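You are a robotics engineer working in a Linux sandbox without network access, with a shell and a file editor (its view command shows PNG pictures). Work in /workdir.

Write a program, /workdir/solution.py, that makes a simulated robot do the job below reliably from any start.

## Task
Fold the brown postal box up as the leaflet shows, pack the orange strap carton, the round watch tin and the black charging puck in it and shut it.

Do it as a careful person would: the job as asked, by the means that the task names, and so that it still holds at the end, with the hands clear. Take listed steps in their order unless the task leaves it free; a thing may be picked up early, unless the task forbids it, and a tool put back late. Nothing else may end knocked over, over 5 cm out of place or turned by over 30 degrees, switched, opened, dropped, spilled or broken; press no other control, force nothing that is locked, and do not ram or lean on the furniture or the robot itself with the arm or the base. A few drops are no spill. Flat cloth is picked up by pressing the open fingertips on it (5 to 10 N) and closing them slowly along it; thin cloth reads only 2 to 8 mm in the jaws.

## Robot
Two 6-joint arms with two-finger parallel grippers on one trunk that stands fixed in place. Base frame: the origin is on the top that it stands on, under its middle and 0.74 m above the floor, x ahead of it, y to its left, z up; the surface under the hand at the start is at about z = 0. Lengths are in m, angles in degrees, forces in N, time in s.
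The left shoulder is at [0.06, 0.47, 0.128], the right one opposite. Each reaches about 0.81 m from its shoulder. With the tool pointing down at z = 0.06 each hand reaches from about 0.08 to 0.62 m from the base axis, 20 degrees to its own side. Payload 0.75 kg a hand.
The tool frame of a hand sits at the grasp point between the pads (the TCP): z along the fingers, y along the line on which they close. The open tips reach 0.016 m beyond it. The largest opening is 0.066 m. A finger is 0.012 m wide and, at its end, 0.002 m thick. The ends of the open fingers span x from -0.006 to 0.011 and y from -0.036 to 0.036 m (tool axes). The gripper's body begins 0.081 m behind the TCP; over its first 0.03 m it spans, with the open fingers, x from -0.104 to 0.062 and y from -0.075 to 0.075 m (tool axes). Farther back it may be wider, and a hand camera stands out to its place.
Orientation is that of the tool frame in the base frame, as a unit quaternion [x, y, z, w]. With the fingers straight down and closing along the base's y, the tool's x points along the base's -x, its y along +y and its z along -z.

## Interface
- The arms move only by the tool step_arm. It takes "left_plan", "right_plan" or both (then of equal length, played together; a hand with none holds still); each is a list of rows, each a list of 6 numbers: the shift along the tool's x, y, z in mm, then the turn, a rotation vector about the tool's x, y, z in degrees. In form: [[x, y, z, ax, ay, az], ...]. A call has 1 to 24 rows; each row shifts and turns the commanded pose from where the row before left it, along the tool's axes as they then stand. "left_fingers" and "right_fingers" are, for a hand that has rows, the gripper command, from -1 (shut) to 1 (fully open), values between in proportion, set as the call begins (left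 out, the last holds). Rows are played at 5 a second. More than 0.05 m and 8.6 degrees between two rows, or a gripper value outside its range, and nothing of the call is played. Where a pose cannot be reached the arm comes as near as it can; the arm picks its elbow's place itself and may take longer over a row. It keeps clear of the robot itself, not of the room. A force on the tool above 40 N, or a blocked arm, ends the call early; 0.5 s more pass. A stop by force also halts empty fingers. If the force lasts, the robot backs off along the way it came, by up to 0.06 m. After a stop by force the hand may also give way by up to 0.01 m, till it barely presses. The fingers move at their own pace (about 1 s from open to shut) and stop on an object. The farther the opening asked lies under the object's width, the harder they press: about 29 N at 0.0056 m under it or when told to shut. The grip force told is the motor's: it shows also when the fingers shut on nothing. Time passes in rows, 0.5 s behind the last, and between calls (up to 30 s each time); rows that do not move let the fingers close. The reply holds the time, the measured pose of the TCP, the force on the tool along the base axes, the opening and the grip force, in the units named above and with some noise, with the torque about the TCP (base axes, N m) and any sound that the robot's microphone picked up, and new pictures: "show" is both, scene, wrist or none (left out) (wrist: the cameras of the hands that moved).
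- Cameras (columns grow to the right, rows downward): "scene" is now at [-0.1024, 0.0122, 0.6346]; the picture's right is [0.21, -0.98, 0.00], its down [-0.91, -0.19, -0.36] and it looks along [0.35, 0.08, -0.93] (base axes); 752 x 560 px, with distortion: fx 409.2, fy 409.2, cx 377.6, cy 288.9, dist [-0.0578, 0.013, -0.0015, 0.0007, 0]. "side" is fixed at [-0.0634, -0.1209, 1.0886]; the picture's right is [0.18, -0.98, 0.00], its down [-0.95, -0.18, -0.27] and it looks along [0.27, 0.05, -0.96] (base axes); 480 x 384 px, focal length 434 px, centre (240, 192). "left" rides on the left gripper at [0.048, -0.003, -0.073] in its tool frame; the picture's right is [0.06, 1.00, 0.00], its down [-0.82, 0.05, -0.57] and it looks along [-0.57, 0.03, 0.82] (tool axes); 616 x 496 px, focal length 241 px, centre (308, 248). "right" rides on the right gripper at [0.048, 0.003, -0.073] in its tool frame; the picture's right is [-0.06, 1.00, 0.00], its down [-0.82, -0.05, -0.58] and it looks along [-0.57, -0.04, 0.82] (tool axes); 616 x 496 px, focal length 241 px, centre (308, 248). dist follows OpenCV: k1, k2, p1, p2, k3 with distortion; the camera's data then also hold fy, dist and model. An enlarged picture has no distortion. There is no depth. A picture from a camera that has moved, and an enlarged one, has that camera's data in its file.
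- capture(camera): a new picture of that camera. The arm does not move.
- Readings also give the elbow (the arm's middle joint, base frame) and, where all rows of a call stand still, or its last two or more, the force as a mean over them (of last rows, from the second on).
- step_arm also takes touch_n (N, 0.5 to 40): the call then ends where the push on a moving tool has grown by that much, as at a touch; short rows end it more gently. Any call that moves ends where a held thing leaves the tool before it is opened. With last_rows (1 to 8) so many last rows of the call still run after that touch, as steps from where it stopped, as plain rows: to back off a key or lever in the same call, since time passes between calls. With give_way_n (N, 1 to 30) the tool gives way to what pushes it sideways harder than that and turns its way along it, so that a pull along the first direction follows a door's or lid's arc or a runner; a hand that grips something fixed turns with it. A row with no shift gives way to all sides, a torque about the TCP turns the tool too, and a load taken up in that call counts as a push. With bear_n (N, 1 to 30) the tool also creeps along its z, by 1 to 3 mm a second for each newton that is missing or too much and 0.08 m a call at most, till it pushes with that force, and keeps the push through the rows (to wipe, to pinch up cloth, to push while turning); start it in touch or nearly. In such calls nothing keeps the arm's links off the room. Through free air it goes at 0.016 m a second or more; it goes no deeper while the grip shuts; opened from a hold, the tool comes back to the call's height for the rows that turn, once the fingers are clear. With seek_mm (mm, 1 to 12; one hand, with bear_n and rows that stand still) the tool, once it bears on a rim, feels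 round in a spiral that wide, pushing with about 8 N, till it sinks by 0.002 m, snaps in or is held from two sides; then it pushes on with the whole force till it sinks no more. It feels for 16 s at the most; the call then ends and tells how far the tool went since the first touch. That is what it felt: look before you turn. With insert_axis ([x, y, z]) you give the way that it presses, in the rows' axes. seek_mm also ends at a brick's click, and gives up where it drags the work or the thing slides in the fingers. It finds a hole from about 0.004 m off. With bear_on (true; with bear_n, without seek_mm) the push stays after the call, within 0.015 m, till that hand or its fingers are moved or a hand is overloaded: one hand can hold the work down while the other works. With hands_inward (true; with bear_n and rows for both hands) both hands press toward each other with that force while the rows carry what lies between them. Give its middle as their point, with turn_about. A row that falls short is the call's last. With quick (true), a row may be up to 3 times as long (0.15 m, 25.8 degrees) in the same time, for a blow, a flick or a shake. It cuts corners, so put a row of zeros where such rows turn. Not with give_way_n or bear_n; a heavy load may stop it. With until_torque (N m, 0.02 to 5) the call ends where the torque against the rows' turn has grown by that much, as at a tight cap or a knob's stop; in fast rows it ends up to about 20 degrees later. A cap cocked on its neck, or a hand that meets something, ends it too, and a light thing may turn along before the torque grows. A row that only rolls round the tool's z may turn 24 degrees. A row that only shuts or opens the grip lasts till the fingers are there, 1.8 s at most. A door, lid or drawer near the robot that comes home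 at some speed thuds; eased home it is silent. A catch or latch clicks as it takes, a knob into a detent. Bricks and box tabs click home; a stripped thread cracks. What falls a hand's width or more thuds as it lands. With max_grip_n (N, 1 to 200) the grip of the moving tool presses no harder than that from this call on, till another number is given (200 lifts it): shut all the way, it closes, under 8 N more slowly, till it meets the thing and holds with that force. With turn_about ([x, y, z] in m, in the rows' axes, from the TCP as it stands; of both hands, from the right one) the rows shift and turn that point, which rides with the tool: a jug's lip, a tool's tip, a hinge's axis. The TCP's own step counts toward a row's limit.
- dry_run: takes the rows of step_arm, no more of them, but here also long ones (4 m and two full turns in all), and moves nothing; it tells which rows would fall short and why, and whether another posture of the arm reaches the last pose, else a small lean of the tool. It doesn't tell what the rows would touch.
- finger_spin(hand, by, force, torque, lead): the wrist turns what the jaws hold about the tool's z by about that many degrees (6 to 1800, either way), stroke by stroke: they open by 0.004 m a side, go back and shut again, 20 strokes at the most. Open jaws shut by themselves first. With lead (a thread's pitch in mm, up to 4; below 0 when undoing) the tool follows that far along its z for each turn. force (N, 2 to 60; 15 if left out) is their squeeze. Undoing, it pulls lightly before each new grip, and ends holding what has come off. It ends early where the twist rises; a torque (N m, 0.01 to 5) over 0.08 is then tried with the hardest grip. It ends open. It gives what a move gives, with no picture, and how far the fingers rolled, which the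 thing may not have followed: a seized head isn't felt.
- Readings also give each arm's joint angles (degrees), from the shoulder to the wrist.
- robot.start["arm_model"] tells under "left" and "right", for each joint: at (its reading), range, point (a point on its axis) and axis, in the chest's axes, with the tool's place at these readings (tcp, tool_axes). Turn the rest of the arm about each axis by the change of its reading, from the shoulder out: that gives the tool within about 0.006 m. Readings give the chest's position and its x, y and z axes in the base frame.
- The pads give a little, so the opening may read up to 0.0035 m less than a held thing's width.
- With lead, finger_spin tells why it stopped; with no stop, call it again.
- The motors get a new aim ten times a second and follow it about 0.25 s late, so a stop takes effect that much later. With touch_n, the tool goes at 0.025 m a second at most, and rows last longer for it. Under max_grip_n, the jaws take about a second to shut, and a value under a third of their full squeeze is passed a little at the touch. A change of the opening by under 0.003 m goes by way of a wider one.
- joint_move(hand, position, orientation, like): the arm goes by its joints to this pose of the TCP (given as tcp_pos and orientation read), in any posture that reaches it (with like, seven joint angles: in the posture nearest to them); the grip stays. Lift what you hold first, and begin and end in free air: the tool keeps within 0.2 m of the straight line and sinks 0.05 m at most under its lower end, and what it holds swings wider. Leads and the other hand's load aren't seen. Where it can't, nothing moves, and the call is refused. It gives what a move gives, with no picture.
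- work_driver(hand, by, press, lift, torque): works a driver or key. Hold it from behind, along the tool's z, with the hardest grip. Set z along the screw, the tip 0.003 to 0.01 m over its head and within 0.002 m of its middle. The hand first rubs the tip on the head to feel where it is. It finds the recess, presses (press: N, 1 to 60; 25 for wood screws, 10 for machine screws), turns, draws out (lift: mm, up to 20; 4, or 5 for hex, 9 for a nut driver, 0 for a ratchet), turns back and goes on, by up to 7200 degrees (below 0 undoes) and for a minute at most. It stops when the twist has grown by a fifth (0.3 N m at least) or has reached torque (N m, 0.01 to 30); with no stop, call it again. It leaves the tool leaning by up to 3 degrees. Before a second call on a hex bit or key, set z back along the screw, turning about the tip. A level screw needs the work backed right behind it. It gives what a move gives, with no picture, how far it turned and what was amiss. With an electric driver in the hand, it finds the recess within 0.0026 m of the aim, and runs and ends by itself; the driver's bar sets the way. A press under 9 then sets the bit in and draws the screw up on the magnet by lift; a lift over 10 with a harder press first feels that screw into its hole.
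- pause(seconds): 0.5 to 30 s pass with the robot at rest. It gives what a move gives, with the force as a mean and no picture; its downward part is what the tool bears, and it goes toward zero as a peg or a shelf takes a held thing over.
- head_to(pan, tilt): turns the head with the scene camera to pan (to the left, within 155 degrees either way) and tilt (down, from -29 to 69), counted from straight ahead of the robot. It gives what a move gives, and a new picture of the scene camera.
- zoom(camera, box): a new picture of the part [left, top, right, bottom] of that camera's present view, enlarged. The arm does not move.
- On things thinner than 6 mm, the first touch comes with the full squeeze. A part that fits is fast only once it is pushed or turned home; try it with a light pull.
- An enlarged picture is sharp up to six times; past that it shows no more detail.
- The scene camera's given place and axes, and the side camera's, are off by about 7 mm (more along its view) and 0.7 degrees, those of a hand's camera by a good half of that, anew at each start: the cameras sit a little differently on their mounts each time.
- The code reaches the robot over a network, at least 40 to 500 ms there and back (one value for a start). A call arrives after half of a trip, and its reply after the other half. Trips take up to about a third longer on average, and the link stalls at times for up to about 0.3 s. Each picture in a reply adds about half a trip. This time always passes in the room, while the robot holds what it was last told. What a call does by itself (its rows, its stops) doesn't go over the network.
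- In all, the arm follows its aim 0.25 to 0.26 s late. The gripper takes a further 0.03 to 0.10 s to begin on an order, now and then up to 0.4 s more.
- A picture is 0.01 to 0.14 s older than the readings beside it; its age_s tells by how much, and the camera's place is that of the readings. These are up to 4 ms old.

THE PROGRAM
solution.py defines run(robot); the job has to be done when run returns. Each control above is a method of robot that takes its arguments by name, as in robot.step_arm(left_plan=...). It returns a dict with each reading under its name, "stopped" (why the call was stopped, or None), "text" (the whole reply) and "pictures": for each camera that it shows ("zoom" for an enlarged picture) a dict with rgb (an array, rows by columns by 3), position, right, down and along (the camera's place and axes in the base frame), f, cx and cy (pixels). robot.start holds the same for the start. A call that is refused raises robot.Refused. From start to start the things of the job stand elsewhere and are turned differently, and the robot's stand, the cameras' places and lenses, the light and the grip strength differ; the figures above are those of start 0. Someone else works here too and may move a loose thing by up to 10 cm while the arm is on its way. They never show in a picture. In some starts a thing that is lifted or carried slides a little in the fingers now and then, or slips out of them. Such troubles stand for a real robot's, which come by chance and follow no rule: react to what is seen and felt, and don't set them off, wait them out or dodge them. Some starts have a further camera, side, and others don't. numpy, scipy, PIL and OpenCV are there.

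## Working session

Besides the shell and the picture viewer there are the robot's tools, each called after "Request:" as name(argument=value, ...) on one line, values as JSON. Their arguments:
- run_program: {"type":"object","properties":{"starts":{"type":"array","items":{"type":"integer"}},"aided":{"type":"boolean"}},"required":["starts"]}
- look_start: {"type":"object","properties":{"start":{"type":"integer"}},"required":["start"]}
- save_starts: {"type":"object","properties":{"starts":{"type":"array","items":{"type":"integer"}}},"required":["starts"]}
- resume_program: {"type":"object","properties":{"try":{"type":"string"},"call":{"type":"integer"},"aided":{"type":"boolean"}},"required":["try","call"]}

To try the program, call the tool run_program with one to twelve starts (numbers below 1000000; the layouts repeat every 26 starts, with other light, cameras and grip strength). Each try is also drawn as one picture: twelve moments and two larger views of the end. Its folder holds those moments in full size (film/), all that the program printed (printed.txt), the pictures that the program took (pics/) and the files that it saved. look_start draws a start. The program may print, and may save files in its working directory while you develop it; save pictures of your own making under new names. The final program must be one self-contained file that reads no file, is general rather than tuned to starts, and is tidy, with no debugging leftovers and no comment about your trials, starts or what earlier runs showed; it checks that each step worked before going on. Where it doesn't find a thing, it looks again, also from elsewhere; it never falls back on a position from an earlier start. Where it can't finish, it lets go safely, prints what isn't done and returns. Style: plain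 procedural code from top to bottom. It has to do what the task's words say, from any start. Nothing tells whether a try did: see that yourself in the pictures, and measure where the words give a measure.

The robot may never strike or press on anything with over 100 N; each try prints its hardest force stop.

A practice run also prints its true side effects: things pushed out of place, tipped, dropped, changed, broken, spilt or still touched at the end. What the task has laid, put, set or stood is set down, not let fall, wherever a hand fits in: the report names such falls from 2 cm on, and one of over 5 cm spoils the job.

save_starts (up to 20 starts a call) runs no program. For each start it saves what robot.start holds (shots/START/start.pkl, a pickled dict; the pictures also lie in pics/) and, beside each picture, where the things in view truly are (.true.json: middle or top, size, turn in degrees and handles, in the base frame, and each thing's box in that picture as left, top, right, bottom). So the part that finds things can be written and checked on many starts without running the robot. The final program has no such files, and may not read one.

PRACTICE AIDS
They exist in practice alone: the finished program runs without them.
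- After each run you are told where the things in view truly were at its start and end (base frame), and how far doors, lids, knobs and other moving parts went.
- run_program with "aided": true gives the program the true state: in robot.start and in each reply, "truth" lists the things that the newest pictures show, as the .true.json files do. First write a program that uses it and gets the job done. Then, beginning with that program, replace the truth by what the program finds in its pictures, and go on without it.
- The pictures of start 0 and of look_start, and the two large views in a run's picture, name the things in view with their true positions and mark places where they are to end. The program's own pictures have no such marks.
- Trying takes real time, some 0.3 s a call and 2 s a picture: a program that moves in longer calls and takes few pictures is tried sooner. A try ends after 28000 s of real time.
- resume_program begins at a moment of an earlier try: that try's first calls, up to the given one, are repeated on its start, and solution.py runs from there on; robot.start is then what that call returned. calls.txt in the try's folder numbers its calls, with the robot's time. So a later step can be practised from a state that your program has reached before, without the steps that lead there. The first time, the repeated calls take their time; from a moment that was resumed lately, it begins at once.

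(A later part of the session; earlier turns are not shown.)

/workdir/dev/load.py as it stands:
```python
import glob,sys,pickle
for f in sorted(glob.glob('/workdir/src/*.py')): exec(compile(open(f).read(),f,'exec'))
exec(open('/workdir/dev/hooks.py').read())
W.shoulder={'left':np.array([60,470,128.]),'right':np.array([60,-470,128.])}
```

```bash
cd /workdir && ls runs | tail -12 && tail -80 runs/071_start124/log.txt
```

```text
067_start123
068_start114
069_start114
070_start114
071_start114
071_start124
071_start125
071_start126
071_start127
071_start128
071_start58
071_start67
== mark 1 call 25 t 39.8
LOOK t60 192,-73,180 mv -2,-9,-1 sh 0.78  
LOOK t81 145,-80,180 mv -10,-2,0 sh 0.71  
LOOK t100 139,-81,180 mv -4,-1,0 sh 0.70  
> pry_up right ('side', -1) 0 0 call 54
   STOP call 67 t 133.0 stopped in row 6 (right hand): the held thing left the tool; the commanded pose is now the pry_up:869 < g:1649 < step:1407
Letting go to try again: the arm was stopped in row 6 (right hand): the held thing left the tool; the commanded pose is now the measured one
> let_go call 67
LOOK t144 133,-78,178 mv 5,-2,-2 sh 0.67 L=28 
> crease right ('side', -1) 138 0 call 74
LOOK t173 136,-75,179 mv -2,-3,1 sh 0.69 L=81 
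LOOK t194 184,-83,178 mv 4,1,1 sh 0.78  
> pry_up right ('side', 1) -32 0 call 94
LOOK t235 187,-81,180 mv -3,-2,2 sh 0.79 R=29 
> crease right ('side', 1) 138 -32 call 112
LOOK t264 188,-80,179 mv -1,-1,-1 sh 0.82 R=80 
== mark 2 call 123 t 266.7
> twist_ear left ('front ear', -1) 148 call 125
> twist_ear left ('front ear', 1) 148 call 134
LOOK t338 188,-80,179 mv 0,0,-0 sh 0.82 Lf=87 Rf=85 
== mark 3 call 150 t 341.0
> pry_up right inner 0 0 call 150
LOOK t383 189,-88,179 mv -1,7,1 sh 0.81 I=20 
> pry_up right inner 0 1 call 168
LOOK t423 189,-91,179 mv 0,3,-0 sh 0.78 I=41 
> raise_front call 184
LOOK t466 189,-91,179 mv 0,-0,-0 sh 0.83 F=45 
== mark 4 call 205 t 468.8
> curl_top call 205
LOOK t504 189,-100,179 mv -0,9,0 sh 0.78 F=13 T=54 
> roll_in call 221
LOOK t589 187,-95,179 mv 2,-5,0 sh 0.63 F=48 
> roll_in call 258
   STOP call 275 t 626.1 stopped in row 6 (left hand): the held thing left the tool; the commanded pose is now the  work_against:915 < squeeze:945 < roll_in:1022
LOOK t676 186,-90,180 mv 1,-5,0 sh 0.60 F=52 
> roll_in call 296
   STOP call 314 t 713.5 stopped in row 6 (left hand): the held thing left the tool; the commanded pose is now the  work_against:915 < squeeze:945 < roll_in:1022
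   STOP call 316 t 717.7 stopped in row 3 (left hand): the held thing left the tool; the commanded pose is now the  work_against:915 < squeeze:945 < roll_in:1022
LOOK t752 186,-90,179 mv 0,0,-0 sh 0.62 F=52 
EXC Failed('the panel front stays at 52 degrees') bring:1389 < fold_inner_wall:1441 < do:1485 < steps:1644
   # end 
```

```bash
cd /workdir && cat src/40_fold.py && cat dev/roll.py
```

```text
# ---------------------------------------------------------------- folding

HOLD = 23  # N with which one hand keeps the box in place


def away(hand):
    """The azimuth in the box frame along which this hand reaches in: the front hand toward the lid."""
    return 90 if hand == W.front else -90


def rest(*hands, rise=60):
    """Take the hands straight up, and then out of the head camera's way."""
    go({hand: [shifted(hand, [0, 0, rise]), home(hand)] for hand in hands}, speed=30, spin=8, exact=False)
    for hand in hands:
        resync(hand)


def let_go():
    """After trouble: loosen both hands' grip, draw the fingers back along themselves, and go to rest."""
    for _ in range(3):
        try:
            for hand in HANDS:
                take_up(hand, W.arm[hand].command)
            low = [hand for hand in HANDS if W.arm[hand].goal.T[2, 3] < 200]
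            if low:
                go({hand: [shifted(hand, [0, 0, 1])] for hand in low}, wait=3, exact=False, max_grip_n=200,
                   grip={hand: min(opening(hand) + 12 * (W.reply[hand + '_finger_force'] > 3), OPEN) for hand in low})
                go({hand: [shifted(hand, 35 * unit(Z - W.arm[hand].goal.T[:3, 2]))] for hand in low}, speed=6, exact=False)
                play({hand: [[0.] * 6] * 4 for hand in low}, {hand: OPEN for hand in low}, exact=False)
            return rest(*HANDS)
        except (Stopped, W.robot.Refused):
            continue


def box_place(x, y, swing=0):
    """The box's pose at that distance ahead of the robot and to the front hand's side, its front toward that hand."""
    return flat_pose(x, y * W.side, 90 + W.side * (90 + swing))


def off_place(place):
    return max(np.linalg.norm(apply(place, p) - apply(W.box, p)) for p in (-90 * Y, 150 * Y))


def slide_box(place, front_spot, within):
    """Press the fingertips of both hands on the card, and slide it to that place."""
    for _ in range(4):
        if off_place(place) < within:
            return
        spots = {W.front: np.array([0, front_spot, THICK]), W.back: np.array([0, 150, THICK])}
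        # straight away from the tray first, so that the blank's corners do not sweep it along
        aside = (place - W.box)[1, 3]
        target = pose(aside * Y) @ W.box if aside * W.side < -25 else place

        def finger(hand, frame, height=0, force=(0, 0, 0)):
            return at(spots[hand] + Z * height, aim(away(hand), 18 if hand == W.front else 6), CORNER, force, frame)
        go({hand: [finger(hand, W.box, 110), finger(hand, W.box, 12)] for hand in HANDS}, speed=30,
           grip={hand: 50 for hand in HANDS})
        go({hand: [finger(hand, W.box), finger(hand, W.box, 0, -16 * Z)] for hand in HANDS}, speed=5)
        spots = {hand: spots[hand] + miss(hand) * [1, 1, 0] for hand in HANDS}
        pull = {hand: 6 * unit(spots[hand] - apply(inv(target) @ W.box, spots[hand])) for hand in HANDS}
        W.box = target
        for _ in range(3):
            go({hand: [finger(hand, target, 0, pull[hand] - 16 * Z)] for hand in HANDS}, speed=7, spin=2)
            lag = {hand: miss(hand) * [-1, -1, 0] for hand in HANDS}
            if max(map(np.linalg.norm, lag.values())) < 3:
                break
            pull = {hand: np.clip(pull[hand] + .35 * lag[hand], -11, 11) for hand in HANDS}
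        go({hand: [finger(hand, target, 0, -16 * Z), finger(hand, target, 6)] for hand in HANDS}, speed=7)
        rest(*HANDS)
        look()


def bend(name):
    """How far a panel stands up from the table, while its parent lies there."""
    return W.angle[name] + (W.angle['inner'] if name == 'top' else 0)


def jaws(hand, name, along=0, tilt=25):
    """Waypoint makers for jaws that close across a low hinge, leaning over its parent panel by the given angle."""
    frame = W.box @ HINGES[name]
    sign = np.sign(frame[:3, 1] @ (frame[:3, 3] - W.shoulder[hand] + [60, 0, 0]))

    def by_tip(x, z, lean, width, force=(0, 0, 0)):
        """By the tip on the parent's side; with a negative width, by the other."""
        return at([x, along, z], Ry(lean) @ aim(90 * sign, 0), TIP - Y * sign * width / 2, force, frame)

    def by_middle(radius, lean, aside=0, force=(0, 0, 0)):
        return at(Ry(lean) @ [aside, along, radius], Ry(lean) @ aim(90 * sign, tilt), TIP, force, frame)
    return by_tip, by_middle


def carry_box(place, within):
    """Take the box by its finished front wall, and draw it to that place."""
    def astride(height, frame):
        return at((0, -68, height), aim(90 + 90 * W.side, 0), frame=frame)
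    hand = W.front
    for _ in range(3):
        if off_place(place) < within:
            return
        go({hand: [astride(130, W.box), astride(62, W.box)]}, speed=30, spin=8, grip={hand: 36})
        settle(hand, within=2)
        go({hand: [astride(30, W.box)]}, speed=10)
        set_grip(hand, 0)
        go({hand: [astride(32, W.box), astride(32, place)]}, speed=10, spin=2)
        W.box = place
        settle(hand)
        go({hand: [astride(30, place)]})
        set_grip(hand, 36)
        rest(hand)
        look()


def pry_up(hand, name, along, attempt, most=50, inside=6.5, press=28):
    """One fingertip presses on the card beside the hinge; the other grips the low panel's edge and lifts it."""
    tip, _ = jaws(hand, name, along)
    span, top = width_of(name) * cos_sin(bend(name))[0] + inside, THICK / 2
    wide, limit, press = min(span + 10, OPEN), press + 7, (4 * (attempt // 2 % 2) - press) * Z
    go({hand: [tip(inside, 100, -2, wide), tip(inside, 10, -2, wide)]}, speed=30, grip={hand: wide})
    settle(hand, within=1.5)
    go({hand: [tip(inside, top, -2, wide), tip(inside, top, -2, wide, press)]}, speed=3)
    go({hand: [tip(inside, top, -2, span, press)]}, speed=1.5, grip={hand: span - 24}, wait=2, max_grip_n=7)
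    # on a flat panel the outer tip dips till it bears on the table, which shows as the inner one slides up to the hinge
    for dip in np.arange(3.4, 6.5, .3) if bend(name) < 5 else []:
        go({hand: [tip(inside, top, -dip, span, press + 5 * X)]}, spin=1)
        press = press * limit / max(load(hand), limit)
        if opening(hand) < width_of(name) + (1.5, 0, 3)[attempt % 3]:
            break
    for lean, squeeze, push, wait in (15, 13, 5, 0), (26, 9, 6, 5), (36, 6, 7, 0), (most, 4, 7, 18):
        go({hand: [tip(inside, top, lean, opening(hand), press + push * X)]}, spin=2, max_grip_n=squeeze, wait=wait)
        if opening(hand) < span - 16:
            break
    wide = min(opening(hand) + 7, OPEN)
    go({hand: [tip(inside, top, lean, opening(hand), press / 2 + 4 * X)]})
    go({hand: [tip(inside + 1, top + 5, lean, wide)]}, speed=3, grip={hand: wide})
    go({hand: [tip(inside + 3, 35, lean, OPEN)]}, speed=10, grip={hand: OPEN}, max_grip_n=200)
    rest(hand)


def scoop(hand, name, middle):
    """Take a raised panel flat between the jaws; returns the lean at which they hold it."""
    now = bend(name)
    lean = max(now - 90, -20)
    c, s = cos_sin(90 + lean - now)
    outer, inner = -width_of(name) * s - 8, -15 * s / c + 10
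    aside = (outer + inner) / 2
    go({hand: [middle(90, lean, aside), middle(45, lean, aside)]}, speed=30, grip={hand: inner - outer})
    settle(hand, within=2)
    go({hand: [middle(15, lean, aside)]}, speed=8)
    go({hand: [middle(17, lean, 0, -6 * Z)]}, speed=4, grip={hand: 0}, wait=3)
    return lean


def crease(hand, name, angle, along=0):
    """Bend a raised panel far over, and hold it there while the crease sets."""
    _, middle = jaws(hand, name, along)
    lean, press = scoop(hand, name, middle), -6 * Z
    go({hand: [middle(19, a, 0, press) for a in np.linspace(lean, angle - 90, 8)]}, speed=7, spin=5, wait=25)
    back = min(-5, .645 * (angle - 10) - 90)
    go({hand: [middle(19, a, 0, -3 * Z) for a in np.linspace(angle - 90, back, 6)]}, speed=7, spin=5)
    go({hand: [middle(21, back)]}, grip={hand: 24}, wait=2)
    rest(hand)


def hold(hand, spot, tilt, width=44, press=HOLD):
    """Press the open fingertips on the card, so that the box stays where it is."""
    def finger(height, force=(0, 0, 0)):
        return at(spot + height * Z, aim(away(hand), tilt), CORNER, force)
    go({hand: [finger(110), finger(12)]}, speed=30, grip={hand: width})
    if spot[2] > THICK:
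        settle(hand)
    go({hand: [finger(0), finger(0, -press * Z)]}, speed=5)


def work_against(hand, holder, goal, extra, **options):
    """Go to the waypoint with an extra push, which the holding hand bears; returns the push that would have got there."""
    goal = SimpleNamespace(T=goal.T, point=goal.point, force=goal.force + extra)
    held = shifted(holder, [0, 0, 0])
    held.force = -.6 * goal.force * [1, 1, 0] - HOLD * Z
    go({hand: [goal], holder: [held]}, **options)
    T, points, axes = chain(hand, W.arm[hand].q)
    levers = np.cross(axes, apply(T, goal.point) - points)
    extra = extra - .6 * np.linalg.solve(levers.T / STIFFNESS @ levers / 1000, W.box[:3, :3] @ miss(hand))
    return np.clip(extra, -8, 8)


def twist_ear(hand, name, angle):
    """Take an ear by its top edge, turn it about its hinge with the wrist, and hold it there while the crease sets."""
    frame = hinge_frame(name)
    up = np.sign(frame[2, 1])
    R = Rx(90 * up) @ Rz(180) @ Ry(-15)

    def astride(a, height=24):
        return at(Ry(a) @ [-31 - .27 * (height - 24), up * height, 0], Ry(a) @ R, frame=frame)
    now = W.angle[name]
    go({hand: [astride(now, 130), astride(now, 62)]}, speed=30, spin=8, grip={hand: 34})
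    settle(hand, within=2)
    go({hand: [astride(now)]}, speed=12)
    set_grip(hand, 0)
    go({hand: [astride(a) for a in np.linspace(now, angle, 10)]}, spin=8, wait=22)
    go({hand: [astride(a) for a in np.linspace(angle, 88, 5)]}, spin=8)
    set_grip(hand, 24)
    go({hand: [astride(88, 100)]})


def squeeze(hand, holder, goal, width, extra, wait=2):
    """Work against the holder while the jaws close on card that gives way, which the robot may take for a lost grip."""
    for tries_left in range(6, -1, -1):
        try:
            return work_against(hand, holder, goal, extra, speed=3, grip={hand: width}, wait=wait)
        except Stopped as stop:
            if 'held thing' not in str(stop) or not tries_left:
                raise


def on_front(wall, top=0, inner=0, radius=0):
    """A point on the inner wall's outer face, by the three creases' angles, in the frame of the front wall's hinge."""
    return (Ry(wall) @ (Ry(top) @ (Ry(inner) @ [-radius, 0, -2] - 6.8 * X) - 48.2 * X))[::2]


def lift_off(hand):
    """Ease a hand's push first, so that it leaves the card where it is."""
    go({hand: [shifted(hand, [0, 0, 0]), shifted(hand, [0, 0, 6])]}, speed=3)
    rest(hand)


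def raise_front():
    """The shut fingertips wedge under the raised inner wall and stand the front wall up against the ears."""
    hand, holder = W.front, W.back
    tip, _ = jaws(hand, 'front')
    bent = bend('top')
    x, z = on_front(0, 0, bent, width_of('inner'))
    go({hand: [tip(x - 14, 100, -45, 0), tip(x - 14, z, -45, 0)]}, speed=30, grip={hand: 0})
    settle(hand, within=1.5)
    hold(holder, (0, 45, THICK), 35)
    go({hand: [tip(x - 2, 12, -45, 0)]}, speed=4)
    extra = np.zeros(3)
    for x in -74, -66, -59:
        extra = work_against(hand, holder, tip(x, 12, -45, 0, 5 * X), extra, speed=4)
    for wall, wait in (20, 0), (35, 0), (50, 0), (65, 0), (77, 0), (86, 12):
        goal = tip(*on_front(wall, 0, bent, 3), -45, 0, Ry(wall + 15) @ Z * 6)
        extra = work_against(hand, holder, goal, extra * .7, speed=6, wait=wait)
    go({hand: [tip(*on_front(wall, 0, bent, 3), -45, 0) for wall in (75, 60, 45)] + [tip(-75, 60, -45, 0)]}, speed=8)
    lift_off(holder)
    rest(hand)


def curl_top():
    """The jaws clamp the inner wall and its crease straight, and turn it far over about the front wall's top."""
    hand = W.front
    tip, _ = jaws(hand, 'front')

    def clamp(wall, lean, aside=0, back=-4, press=0):
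        x, _, z = Ry(lean) @ [aside, 0, back] - Ry(wall) @ X * 48.2
        return tip(x, z, lean, 0, -press * Z)
    wall = W.angle['front']
    lean = max(wall - 90, -44)
    go({hand: [tip(-100, 140, lean + 10, 0), clamp(wall, lean + 10, 14, 70)]}, speed=25, grip={hand: 46})
    settle(hand, within=1.5)
    go({hand: [clamp(wall, lean + 10, 14)]}, speed=12)
    go({hand: [clamp(wall, lean)]}, speed=4, grip={hand: 0}, wait=3)
    for wall, lean, back, press in ((42, -26, -3, 7), (30, -22, -2, 8), (15, -18, 0, 9), (1, -12, 2, 14),
                                    (0, 10, 3, 20), (0, 25, 3, 22), (0, 37, 4, 22)):
        go({hand: [clamp(wall, lean, 0, back, press)]}, spin=4, wait=20 * (lean == 37))
    go({hand: [clamp(4, 0, 0, 3, 3)]}, spin=5)
    set_grip(hand, 30)
    go({hand: [clamp(4, -5, 0, 70)]}, speed=12)
    rest(hand)
    W.angle['inner'] = 22


def roll_in():
    """One finger stands the front wall up, the other turns the inner wall over the ears; both squeeze it till its tabs click."""
    hand, holder = W.front, W.back
    tip, _ = jaws(hand, 'front')
    go({hand: [tip(-80, 100, -45, -OPEN), tip(-72, 14, -45, -OPEN)]}, speed=30, grip={hand: OPEN})
    settle(hand, within=1.5)
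    hold(holder, (0, 58, THICK), 42)
    go({hand: [tip(-58, 3, -45, -OPEN), tip(-46, 3, -45, -OPEN)]}, speed=4)
    extra = np.zeros(3)
    for wall in 8, 22, 38, 54, 68, 80, 88:
        x, _, z = Ry(wall) @ [-37, 0, -1.5]
        extra = work_against(hand, holder, tip(x, z, -45, -OPEN, Ry(max(wall, 45)) @ Z * 6), extra * .7, speed=4)
    for lean, width in (-32, 54), (-20, 46), (-9, 42):
        extra = work_against(hand, holder, tip(-2.5, 36, lean, -width, 4 * X - 4 * Z), extra * .7, spin=4, grip={hand: width})
    for z, width in (33, 37), (22, 33), (12, 30), (10, 29):
        extra = squeeze(hand, holder, tip(width - 2, z, 0, width, -4 * Z), width, extra)
    # the last push comes low on the inner wall, and rocking the jaws lifts its tabs over the floor
    for lean in 0, 0, 0, -10, 0, -14, 0, -14, 0:
        width = opening(hand)
        squeeze(hand, holder, tip(-1.5, 10, lean, 4 - width, -3 * X), max(width - 10, 0), extra * [1, 1, 0], wait=6)
        if opening(hand) < 10.5:
            break
    play({hand: [[0.] * 6] * 12}, {hand: 0})
    # with a lighter grip the jaws slide down the wall, and drag the tabs into their slots
    go({hand: [tip(-1.5, 3 + miss(hand)[2], 0, -9, -25 * Z)]}, speed=3, max_grip_n=16, wait=6)
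    go({hand: [tip(-1.5, 10, 0, -9)]}, speed=3, max_grip_n=200)
    go({hand: [tip(8.3, 10, 0, 10)]}, grip={hand: 56}, wait=4)
    rest(hand)
    lift_off(holder)
    W.angle.update({(name, side): 89 for name in ('side', 'front ear') for side in (-1, 1)}, top=80, inner=100)


def seat_tabs():
    """Press down on the double wall until both its tabs are heard to click into the floor."""
    for y, press in (-70, 30), (-68, 33), (-71.5, 33):
        if W.clicks < 2:
            hold(W.front, (0, y, 52), 3, OPEN, press)
            go({W.front: [W.arm[W.front].goal]}, wait=8)
            lift_off(W.front)
            look()
    if W.clicks < 2:
        raise Failed("the inner wall's tabs did not click")
    W.angle.update(front=89.5, top=90, inner=90)


def pinch(name, angles, radius, along, slant, roll=0, pull=0):
    """A waypoint with a panel flat between the jaws, which come in along its hinge, slanted toward its free edge."""
    frame = W.box @ folded(name, W.angle | angles) @ HINGES[name]
    lid = W.box @ folded('lid', W.angle | angles)
    up = np.sign(along)
    return at([-radius, along, 0], Rx(90 * up) @ Rz(180) @ Ry(-slant) @ Rz(roll), TIP, frame[:3, :3].T @ lid[:3, 1] * pull, frame)


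def by_flap(back, flap, radius=17, pull=2, tilt=25):
    return pinch('flap', {'back': back, 'lid': 0, 'flap': flap}, radius, W.side * .01, 90 - tilt, 180, pull)


def raise_back():
    """Take the lid by its raised end and carry it up, till the back wall stands against the ears."""
    hand, tilt = W.back, -15
    scoop(hand, 'flap', jaws(hand, 'flap', 0, tilt)[1])
    hold(W.front, (-30 * W.side, 4, THICK), 23)
    go({hand: [by_flap(back, max(0, 70 - .85 * back), tilt=tilt) for back in range(0, 93, 7)]}, speed=12, wait=20)
    go({hand: [by_flap(back, -3, tilt=tilt) for back in (84, 76, 68, 60)]}, speed=12)
    set_grip(hand, 40)
    go({hand: [by_flap(60, -3, 80, 0, tilt)]})
    rest(hand)
    lift_off(W.front)


def twist_wing(side, angle):
    """Take a wing of the raised lid by its corner and bend it up; then grip it more slanted, and turn it far over."""
    hand, name = W.back, ('wing', side)

    def astride(a, slant, off=0):
        c, s = cos_sin(slant)
        return pinch(name, {name: a}, 32 + (off - 10) * s, -side * (22 + (off - 10) * c), slant, 180)
    # at the near wing, too little slant would take the wrist through its stretched pose
    now, slant = W.angle[name], 22 if side == W.side else 8
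    go({hand: [astride(now, slant, 90), astride(now, slant, 45)]}, speed=25, spin=8, grip={hand: 44})
    settle(hand, within=2)
    go({hand: [astride(now, slant)]}, speed=12)
    set_grip(hand, 0)
    go({hand: [astride(a, slant) for a in np.linspace(now, 80, 6)]}, wait=5)
    go({hand: [astride(65, slant), astride(50, slant)]})
    set_grip(hand, 9)
    go({hand: [astride(50, 34)]})
    set_grip(hand, 0)
    go({hand: [astride(a, 34) for a in np.linspace(50, angle, 8)]}, wait=32)
    go({hand: [astride(a, 34) for a in np.linspace(angle, 92, 5)]}, spin=8)
    set_grip(hand, 24)
    go({hand: [astride(92, 34, 90)]})


def twist_flap(angle):
    """Take the flap and turn it in; the lid dips meanwhile, as the wrist cannot lean far enough."""
    hand, back, rests = W.back, W.angle['back'] + W.angle['lid'] * .73, .645 * (angle - 10)
    hold(W.front, (-30 * W.side, 4, THICK), 23)
    go({hand: [by_flap(back, 15, 110, 0), by_flap(back, 15, 60, 0)]}, speed=25, spin=8, grip={hand: 50})
    settle(hand, within=2)
    go({hand: [by_flap(back, 15, 17, 0)]}, speed=12)
    set_grip(hand, 0)
    low = 135 - angle
    go({hand: [by_flap(*v) for v in np.linspace((back, 15), (low, angle), 12)]}, speed=10, wait=22)
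    go({hand: [by_flap(*v) for v in np.linspace((low, angle), (135 - rests, rests), 6)]}, speed=10, wait=12)
    go({hand: [by_flap(*v) for v in np.linspace((135 - rests, rests), (42, rests), 4)]}, speed=10)
    set_grip(hand, 30)
    go({hand: [by_flap(42, rests, 80, 0)]})
    rest(hand)
    lift_off(W.front)
exec(open('/workdir/dev/load.py').read())
import re,glob
for d in sys.argv[1:]:
    txt=open(d+'/log.txt').read(); L=pickle.load(open(d+'/log.pkl','rb')); S=pickle.load(open(d+'/shots.pkl','rb'))
    n0=int(re.search(r'> roll_in call (\d+)',txt)[1])
    st=pickle.load(open(d+'/state_4.pkl','rb'))[1]; vars(W).update(st); h=W.front
    t0=[e for e in L if e['n']>n0][0]['r']['time']
    box=[s for s in S if 'fit' in s and int(s['tag'][1:])<t0][-1]['fit'][0]
    out=[]
    for e in L:
        if e['n']>n0+14:
            r=e['r']; w=r[h+'_width']*1000
            if w>50: break
            T=inv(box)@forward(h,read_joints(r,h)+e['arm'][h]['offset']); p=apply(T,TIP)
            out.append('%s%.0f/%.0f,%.0f'%('!' if r['stopped'] else '',w,p[1]+71.5,p[2]))
    F=re.search(r'> roll_in.*?LOOK[^\n]* (F=\d+)',txt,re.S)[1]
    print(d[-7:],F,'g%.0f'%max(e['r'][h+'_finger_force'] for e in L),' '.join(out[2:]))
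```

```bash
cd /workdir && python3 dev/roll.py runs/071_start* 2>&1 | cut -c1-600; grep -c STOP runs/071_*/log.txt; grep -h "> roll_in\|STOP" runs/071_*/log.txt | cut -c1-150; ls runs/071_start124 runs/071_start124/film; sed -n '/^def bring/,/^def /p;/^def fold_inner_wall/,/^def /p' src/*.py
```

```text
tart114 F=90 g34 37/13,33 33/14,23 30/13,13 29/13,9 20/9,12 !13/4,11 10/5,13 8/5,13 9/5,13 8/5,16
tart124 F=48 g23 43/17,16 41/17,12 40/16,11 40/16,11 39/16,11 42/17,14 38/13,10 41/17,12 36/12,8 40/16,10 36/12,7 36/12,7 35/13,3 35/10,7
tart125 F=90 g34 30/12,12 29/12,7 !23/8,9 18/9,18 !22/4,19 9/4,14 8/5,14 8/5,13 8/5,16
tart126 F=91 g31 37/14,32 33/15,21 30/13,14 30/13,11 22/10,10 14/6,12 8/4,11 8/4,11 8/4,9 9/4,12
tart127 F=89 g28 36/15,26 33/14,18 28/13,14 19/10,16 14/8,17 8/6,16 8/6,16 8/5,13 8/6,15
tart128 F=90 g34 33/15,22 30/13,13 29/12,9 21/10,9 !11/4,9 11/5,16 8/5,17 8/5,17 9/5,16 8/5,17
start58 F=90 g31 30/14,12 29/12,6 !20/6,9 20/11,12 !10/5,14 10/6,15 8/6,15 9/6,15 8/6,17
start67 F=91 g34 29/12,13 29/13,11 21/9,11 12/5,12 8/3,12 8/3,12 9/3,10 8/3,11
runs/071_start114/log.txt:1
runs/071_start124/log.txt:4
runs/071_start125/log.txt:2
runs/071_start126/log.txt:0
runs/071_start127/log.txt:1
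runs/071_start128/log.txt:1
runs/071_start58/log.txt:2
runs/071_start67/log.txt:0
> roll_in call 202
   STOP call 224 t 512.7 stopped in row 6 (left hand): the held thing left the tool; the commanded pose is now the  work_against:915 < squeeze:945 < r
   STOP call 67 t 133.0 stopped in row 6 (right hand): the held thing left the tool; the commanded pose is now the pry_up:869 < g:1649 < step:1407
> roll_in call 221
> roll_in call 258
   STOP call 275 t 626.1 stopped in row 6 (left hand): the held thing left the tool; the commanded pose is now the  work_against:915 < squeeze:945 < r
> roll_in call 296
   STOP call 314 t 713.5 stopped in row 6 (left hand): the held thing left the tool; the commanded pose is now the  work_against:915 < squeeze:945 < r
   STOP call 316 t 717.7 stopped in row 3 (left hand): the held thing left the tool; the commanded pose is now the  work_against:915 < squeeze:945 < r
> roll_in call 209
   STOP call 228 t 475.1 stopped in row 5 (left hand): the held thing left the tool; the commanded pose is now the  work_against:915 < squeeze:945 < r
   STOP call 230 t 480.7 stopped in row 6 (left hand): the held thing left the tool; the commanded pose is now the  work_against:915 < squeeze:945 < r
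> roll_in call 220
> roll_in call 210
   STOP call 226 t 542.9 stopped in row 4 (left hand): the held thing left the tool; the commanded pose is now the  work_against:915 < squeeze:945 < r
> roll_in call 217
   STOP call 238 t 518.4 stopped in row 8 (left hand): the held thing left the tool; the commanded pose is now the  work_against:915 < squeeze:945 < r
> roll_in call 217
   STOP call 236 t 507.4 stopped in row 7 (right hand): the held thing left the tool; the commanded pose is now the work_against:915 < squeeze:945 < r
   STOP call 238 t 513.3 stopped in row 8 (right hand): the held thing left the tool; the commanded pose is now the work_against:915 < squeeze:945 < r
> roll_in call 225
runs/071_start124:
calls.txt
film
film.png
log.pkl
log.txt
marg.pkl
pics
printed.txt
sheet.jpg
shots.pkl
solution.py
state_1.pkl
state_2.pkl
state_3.pkl
state_4.pkl

runs/071_start124/film:
00_0s.png
01_37s.png
02_58s.png
03_100s.png
04_130s.png
05_183s.png
06_229s.png
07_331s.png
08_414s.png
09_573s.png
10_672s.png
11_753s.png
def bring(name, least, ranges, step, tries=3):
    """Repeat a step, which is told the attempt's number, until the head camera shows the panel at that angle."""
    for attempt in range(tries):
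        if W.angle[name] >= least:
            return
        try:
            step(attempt)
        except Stopped as trouble:
            print('Letting go to try again:', trouble)
            let_go()
        look(ranges)
    if W.angle[name] < least:
        raise Failed(f'the panel {name} stays at {W.angle[name]:.0f} degrees')


def prepare():
def fold_inner_wall():
    bring('top', 45, {'front': (0, 60), 'top': (0, 85)}, lambda _: curl_top())
    bring('front', 80, {'front': (0, 92)}, lambda _: roll_in())
    seat_tabs()


def fold_back_ears():
```

```bash
cd /workdir && cat src/70_run.py
```

```text
# ---------------------------------------------------------------- the job, step by step

def bring(name, least, ranges, step, tries=3):
    """Repeat a step, which is told the attempt's number, until the head camera shows the panel at that angle."""
    for attempt in range(tries):
        if W.angle[name] >= least:
            return
        try:
            step(attempt)
        except Stopped as trouble:
            print('Letting go to try again:', trouble)
            let_go()
        look(ranges)
    if W.angle[name] < least:
        raise Failed(f'the panel {name} stays at {W.angle[name]:.0f} degrees')


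def prepare():
    calibrate()
    W.side = 1 if W.box[1, 1] < 0 else -1
    W.front, W.back = HANDS[::W.side]
    W.angle = {name: 0 for name in HINGES}


def fold_sides():
    """The far wall first, with the blank close to the robot; then the near one, with the blank clear of the post."""
    for side, x, swing, along in (-W.side, 135, 0, 0), (W.side, 188, -3, -32 * W.side):
        name = 'side', side

        def step(attempt):
            slide_box(box_place(x, -82, swing), -145, 16 if attempt else 9)
            if W.angle[name] < 20:
                pry_up(W.back, name, along, attempt)
            else:
                crease(W.back, name, 138, along)
        bring(name, 76, {name: (0, 95)}, step, 8)


def fold_ears(end, hand, holder, spot, tilt):
    names = [(end + ' ear', side) for side in (-W.side, W.side)]

    def step(_):
        hold(holder, spot, tilt)
        for name in names:
            if W.angle[name] < 76:
                twist_ear(hand, name, 148)
        rest(hand)
        lift_off(holder)
    for name in names:
        bring(name, 76, {name: (0, 98) for name in names}, step)


def fold_front_ears():
    fold_ears('front', W.front, W.back, (0, 130, THICK), 25)


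def fold_front_wall():
    def lift_edge(attempt):
        slide_box(box_place(185, -86, -2), -20, 20)
        pry_up(W.back, 'inner', 0, attempt, most=42, inside=4.5)
    bring('inner', 29, {'inner': (0, 70)}, lift_edge, 6)
    bring('front', 30, {'front': (0, 70)}, lambda _: raise_front())


def fold_inner_wall():
    bring('top', 45, {'front': (0, 60), 'top': (0, 85)}, lambda _: curl_top())
    bring('front', 80, {'front': (0, 92)}, lambda _: roll_in())
    seat_tabs()


def fold_back_ears():
    fold_ears('back', W.back, W.front, (0, -68, 52), 42)


def fold_back_wall():
    def lift_edge(attempt):
        carry_box(box_place(162, 14), 16 if attempt else 9)
        pry_up(W.back, 'flap', 0, attempt, press=21)
    bring('flap', 20, {'flap': (0, 70)}, lift_edge, 5)
    bring('back', 25, {'back': (0, 60), 'lid': (-5, 25), 'flap': (-5, 40)}, lambda _: raise_back())


def fold_wings_and_flap():
    for name in ('wing', -W.side), ('wing', W.side):
        def step(attempt):
            carry_box(box_place(153, 14), 12)
            hold(W.front, (-30 * W.side, 4, THICK), 23)
            twist_wing(name[1], 160 + 3 * attempt)
            rest(W.back)
            lift_off(W.front)
        bring(name, 83, {name: (0, 95), 'back': (20, 50), 'flap': (-25, 20)}, step)
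    bring('flap', 55, {'back': (10, 55), 'lid': (-5, 20), 'flap': (-10, 85)}, lambda _: twist_flap(120))


def shut_box():
    def step(_):
        carry_box(box_place(160, 14), 20)
        shut_lid()
    bring('lid', 84, {'back': (20, 90), 'lid': (0, 93)}, step)


STEPS = [('find the flat box', prepare), ('fold up the side walls', fold_sides), ('turn in the front ears', fold_front_ears),
         ('raise the front wall', fold_front_wall), ('roll in the inner wall', fold_inner_wall),
         ('turn in the back ears', fold_back_ears), ('raise the back wall', fold_back_wall),
         ("fold the lid's wings and flap", fold_wings_and_flap), ('pack the goods', pack_goods), ('shut the lid', shut_box)]


def do(step):
    """After a stop that the step itself could not deal with, let go and take it up once more."""
    try:
        step()
    except Stopped as trouble:
        print('Letting go to try again:', trouble)
        let_go()
        step()


def run(robot):
    done = 0
    try:
        wake(robot)
        for _, step in STEPS:
            do(step)
            done += 1
        print('The box is folded, packed and shut.')
    except (Failed, robot.Refused) as trouble:
        print(f'Stopped, as {trouble}. Not done:', ', '.join(what for what, _ in STEPS[done:]))
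        let_go()
```

```bash
cd /workdir && cat dev/forces.py; python3 dev/forces.py runs/071_start124 205 260 | cut -c1-220; ls runs/071_start124/pics | tail -20
```

```text
exec(open('/workdir/dev/load.py').read())
L=pickle.load(open(sys.argv[1]+'/log.pkl','rb'))
a,b=(int(x) for x in sys.argv[2:4]) if len(sys.argv)>2 else (0,1e9)
for e in L:
    if a<=e['n']<=b:
        r=e['r']; print(e['n'],r['time'],*['%s F%s ff%s p%s w%.0f'%(h[0],np.array(r[h+'_wrist_force']).round().astype(int),e['arm'][h]['goal'].force.round().astype(int),(np.array(r[h+'_tcp_pos'])*1000).round().astype(int),r[h+'_width']*1000) for h in HANDS],(r['stopped'] or '')[:50])
205 468.8 l F[3 0 4] ff[0 0 0] p[232 398 245] w0 r F[-1 -2  1] ff[0 0 0] p[ 230 -406  244] w44 
206 473.2 l F[-3  7  0] ff[0 0 0] p[192  50 114] w46 r F[ 0 -2  1] ff[0 0 0] p[ 230 -406  244] w44 
207 475.6 l F[-2  6  2] ff[0 0 0] p[191   9  52] w46 r F[ 1 -1  1] ff[0 0 0] p[ 230 -406  244] w44 
208 477.8 l F[ 2 -7  0] ff[0 0 0] p[191  22  44] w2 r F[ 0 -1  1] ff[0 0 0] p[ 230 -406  244] w44 
209 479.7 l F[-1  6  5] ff[ 0  0 -7] p[192  23  42] w4 r F[-1 -1  1] ff[0 0 0] p[ 230 -406  244] w44 
210 480.9 l F[-1  4  5] ff[ 0  0 -8] p[192  28  36] w4 r F[0 0 1] ff[0 0 0] p[ 230 -406  244] w44 
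211 482.3 l F[-1  5  5] ff[ 0  0 -9] p[192  33  26] w5 r F[ 0 -1  0] ff[0 0 0] p[ 230 -406  244] w44 
212 483.6 l F[-2  4 11] ff[  0   0 -14] p[192  35  18] w5 r F[ 0 -1  1] ff[0 0 0] p[ 230 -406  243] w44 
213 485.8 l F[-2  8 17] ff[  0   0 -20] p[192  28  20] w4 r F[ 0 -1  1] ff[0 0 0] p[ 230 -406  243] w44 
214 487.6 l F[-3 14 21] ff[  0   0 -22] p[192  23  20] w4 r F[0 0 0] ff[0 0 0] p[ 230 -406  243] w44 
215 493.2 l F[-4 15 22] ff[  0   0 -22] p[192  18  18] w4 r F[ 0 -1  1] ff[0 0 0] p[ 229 -406  243] w44 
216 495.7 l F[  2 -10   1] ff[ 0  0 -3] p[192  29  22] w3 r F[0 0 1] ff[0 0 0] p[ 229 -406  243] w44 
217 497.3 l F[ 2 -9 -1] ff[ 0  0 -3] p[192  29  21] w30 r F[0 0 1] ff[0 0 0] p[ 229 -406  243] w44 
218 499.5 l F[ 2 -9 -2] ff[0 0 0] p[192  36  90] w30 r F[-1  0  1] ff[0 0 0] p[ 229 -406  243] w44 
219 503.6 l F[-2 -1 -4] ff[0 0 0] p[233 398 247] w30 r F[0 0 0] ff[0 0 0] p[ 229 -406  243] w44 
222 510.1 l F[ 1 -1  3] ff[0 0 0] p[190  31  49] w66 r F[ 1 -1  1] ff[0 0 0] p[ 229 -406  243] w44 
223 514.1 l F[1 0 4] ff[0 0 0] p[190  31  48] w66 r F[0 2 2] ff[0 0 0] p[ 180 -161   32] w44 
224 517.1 l F[0 0 2] ff[0 0 0] p[190  31  47] w66 r F[ 0  1 21] ff[  0   0 -23] p[ 180 -160   21] w44 
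225 519.7 l F[-2  7  2] ff[0 0 0] p[190   4  38] w66 r F[ 0  0 21] ff[  0   0 -23] p[ 180 -160   21] w44 
226 521.0 l F[-2  7  3] ff[ 0 -4  4] p[190 -10  48] w66 r F[ 0 -1 15] ff[  0   3 -23] p[ 180 -160   21] w44 
227 522.4 l F[ 2 -3 -6] ff[ 0 -4  2] p[189 -11  53] w66 r F[ 0 -2 19] ff[  0   2 -23] p[ 180 -160   21] w44 
228 523.8 l F[ 1  0 -7] ff[ 0 -1  3] p[189 -13  59] w66 r F[-3  1 17] ff[  0   1 -23] p[ 181 -160   21] w44 
229 525.2 l F[ 1  1 -6] ff[ 0 -2  3] p[189 -19  65] w66 r F[-3 -3 19] ff[  0   1 -23] p[ 180 -160   21] w44 
230 526.5 l F[-3 11  1] ff[ 0 -5  1] p[189 -26  70] w66 r F[-1 -3 18] ff[  0   3 -23] p[ 180 -160   21] w44 
231 527.9 l F[-2 12  1] ff[ 0 -6  0] p[189 -34  72] w66 r F[-3 -4 17] ff[  0   4 -23] p[ 180 -160   21] w44 
232 529.1 l F[-4 13  2] ff[ 0 -6 -1] p[189 -39  73] w66 r F[-2 -4 18] ff[  0   3 -23] p[ 180 -160   21] w44 
233 530.9 l F[-2 11  2] ff[ 0 -4 -5] p[190 -41  63] w54 r F[-2 -2 23] ff[  0   3 -23] p[ 180 -160   21] w44 
234 532.4 l F[-2 10  2] ff[ 0 -4 -4] p[190 -44  60] w46 r F[-1 -3 23] ff[  0   2 -23] p[ 180 -160   21] w44 
235 534.5 l F[-3 16  0] ff[ 0 -3 -4] p[188 -43  54] w49 r F[-1 -4 22] ff[  0   2 -23] p[ 180 -160   21] w44 
236 537.0 l F[-3 16  4] ff[ 0 -1 -3] p[189 -43  50] w46 r F[-4  0 17] ff[  0   0 -23] p[ 181 -160   21] w44 
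237 539.0 l F[ 1 -3 15] ff[ 1 -3 -4] p[189 -45  46] w46 r F[-1 -6 22] ff[ -1   2 -23] p[ 181 -160   21] w44 
238 541.5 l F[ 0 -3  8] ff[ 2 -5 -7] p[189 -46  32] w43 r F[-1 -5 24] ff[ -1   3 -23] p[ 181 -160   21] w44 
239 543.4 l F[-2  3  5] ff[ 2 -3 -8] p[189 -46  28] w41 r F[ 0 -4 19] ff[ -1   2 -23] p[ 181 -160   21] w44 
240 546.2 l F[-3  9  1] ff[1 2 0] p[189 -46  27] w40 r F[-1  2 18] ff[ -1  -1 -23] p[ 181 -160   21] w44 
241 548.3 l F[ 1 -7  0] ff[1 2 0] p[189 -46  27] w40 r F[-1  2 19] ff[ -1  -1 -23] p[ 181 -160   21] w44 
242 550.5 l F[ 0 -8  0] ff[1 2 0] p[189 -45  27] w39 r F[-1  2 18] ff[ -1  -1 -23] p[ 181 -160   21] w44 
243 552.9 l F[  2 -19   0] ff[1 2 0] p[189 -44  30] w42 r F[-1  2 18] ff[ -1  -1 -23] p[ 181 -160   21] w44 
244 555.2 l F[-4 14  1] ff[1 2 0] p[189 -43  26] w38 r F[-1  2 19] ff[ -1  -1 -23] p[ 181 -160   21] w44 
245 557.8 l F[  3 -25  -2] ff[1 2 0] p[188 -42  27] w41 r F[-1  4 17] ff[ -1  -1 -23] p[ 181 -160   21] w44 
246 560.4 l F[-5 12  1] ff[1 2 0] p[189 -42  24] w36 r F[ 0  2 20] ff[ -1  -1 -23] p[ 181 -160   21] w44 
247 563.0 l F[  3 -24  -4] ff[1 2 0] p[188 -42  25] w40 r F[-1  6 17] ff[ -1  -1 -23] p[ 180 -160   21] w44 
248 565.5 l F[-4 15  0] ff[1 2 0] p[188 -41  23] w36 r F[-1  3 19] ff[ -1  -1 -23] p[ 180 -160   21] w44 
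249 568.7 l F[-5 12  0] ff[1 2 0] p[189 -42  23] w36 r F[-1  2 19] ff[ -1  -1 -23] p[ 180 -160   21] w44 
250 572.5 l F[  4 -23  18] ff[  0   0 -25] p[189 -42  18] w35 r F[ 0  5 16] ff[ -1  -1 -23] p[ 180 -160   21] w44 
251 575.1 l F[  1 -15  -7] ff[0 0 0] p[187 -39  23] w35 r F[ 0  7 17] ff[ -1  -1 -23] p[ 179 -158   21] w44 
252 577.1 l F[ 2 -9 -1] ff[0 0 0] p[191 -35  31] w56 r F[ 0  5 18] ff[ -1  -1 -23] p[ 179 -159   21] w44 
253 581.6 l F[ 0 -1 -5] ff[0 0 0] p[232 399 246] w56 r F[-1  4 20] ff[ -1  -1 -23] p[ 179 -159   21] w44 
255 585.4 l F[2 0 3] ff[0 0 0] p[232 398 244] w56 r F[ 0 -2 -6] ff[0 0 0] p[ 180 -160   26] w44 
256 589.0 l F[2 0 2] ff[0 0 0] p[232 398 244] w56 r F[-4 -1 -5] ff[0 0 0] p[ 230 -405  244] w44 
259 595.0 l F[ 1 -1  3] ff[0 0 0] p[189  35  49] w66 r F[ 1 -1  1] ff[0 0 0] p[ 230 -406  244] w44 
260 599.0 l F[2 1 3] ff[0 0 0] p[189  36  48] w66 r F[-1  2  3] ff[0 0 0] p[ 177 -156   32] w44 
152_zoom.json
152_zoom.png
183_zoom.json
183_zoom.png
204_zoom.json
204_zoom.png
222_zoom.json
222_zoom.png
244_zoom.json
244_zoom.png
262_zoom.json
262_zoom.png
302_zoom.json
302_zoom.png
343_zoom.json
343_zoom.png
379_zoom.json
379_zoom.png
380_zoom.json
380_zoom.png
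```

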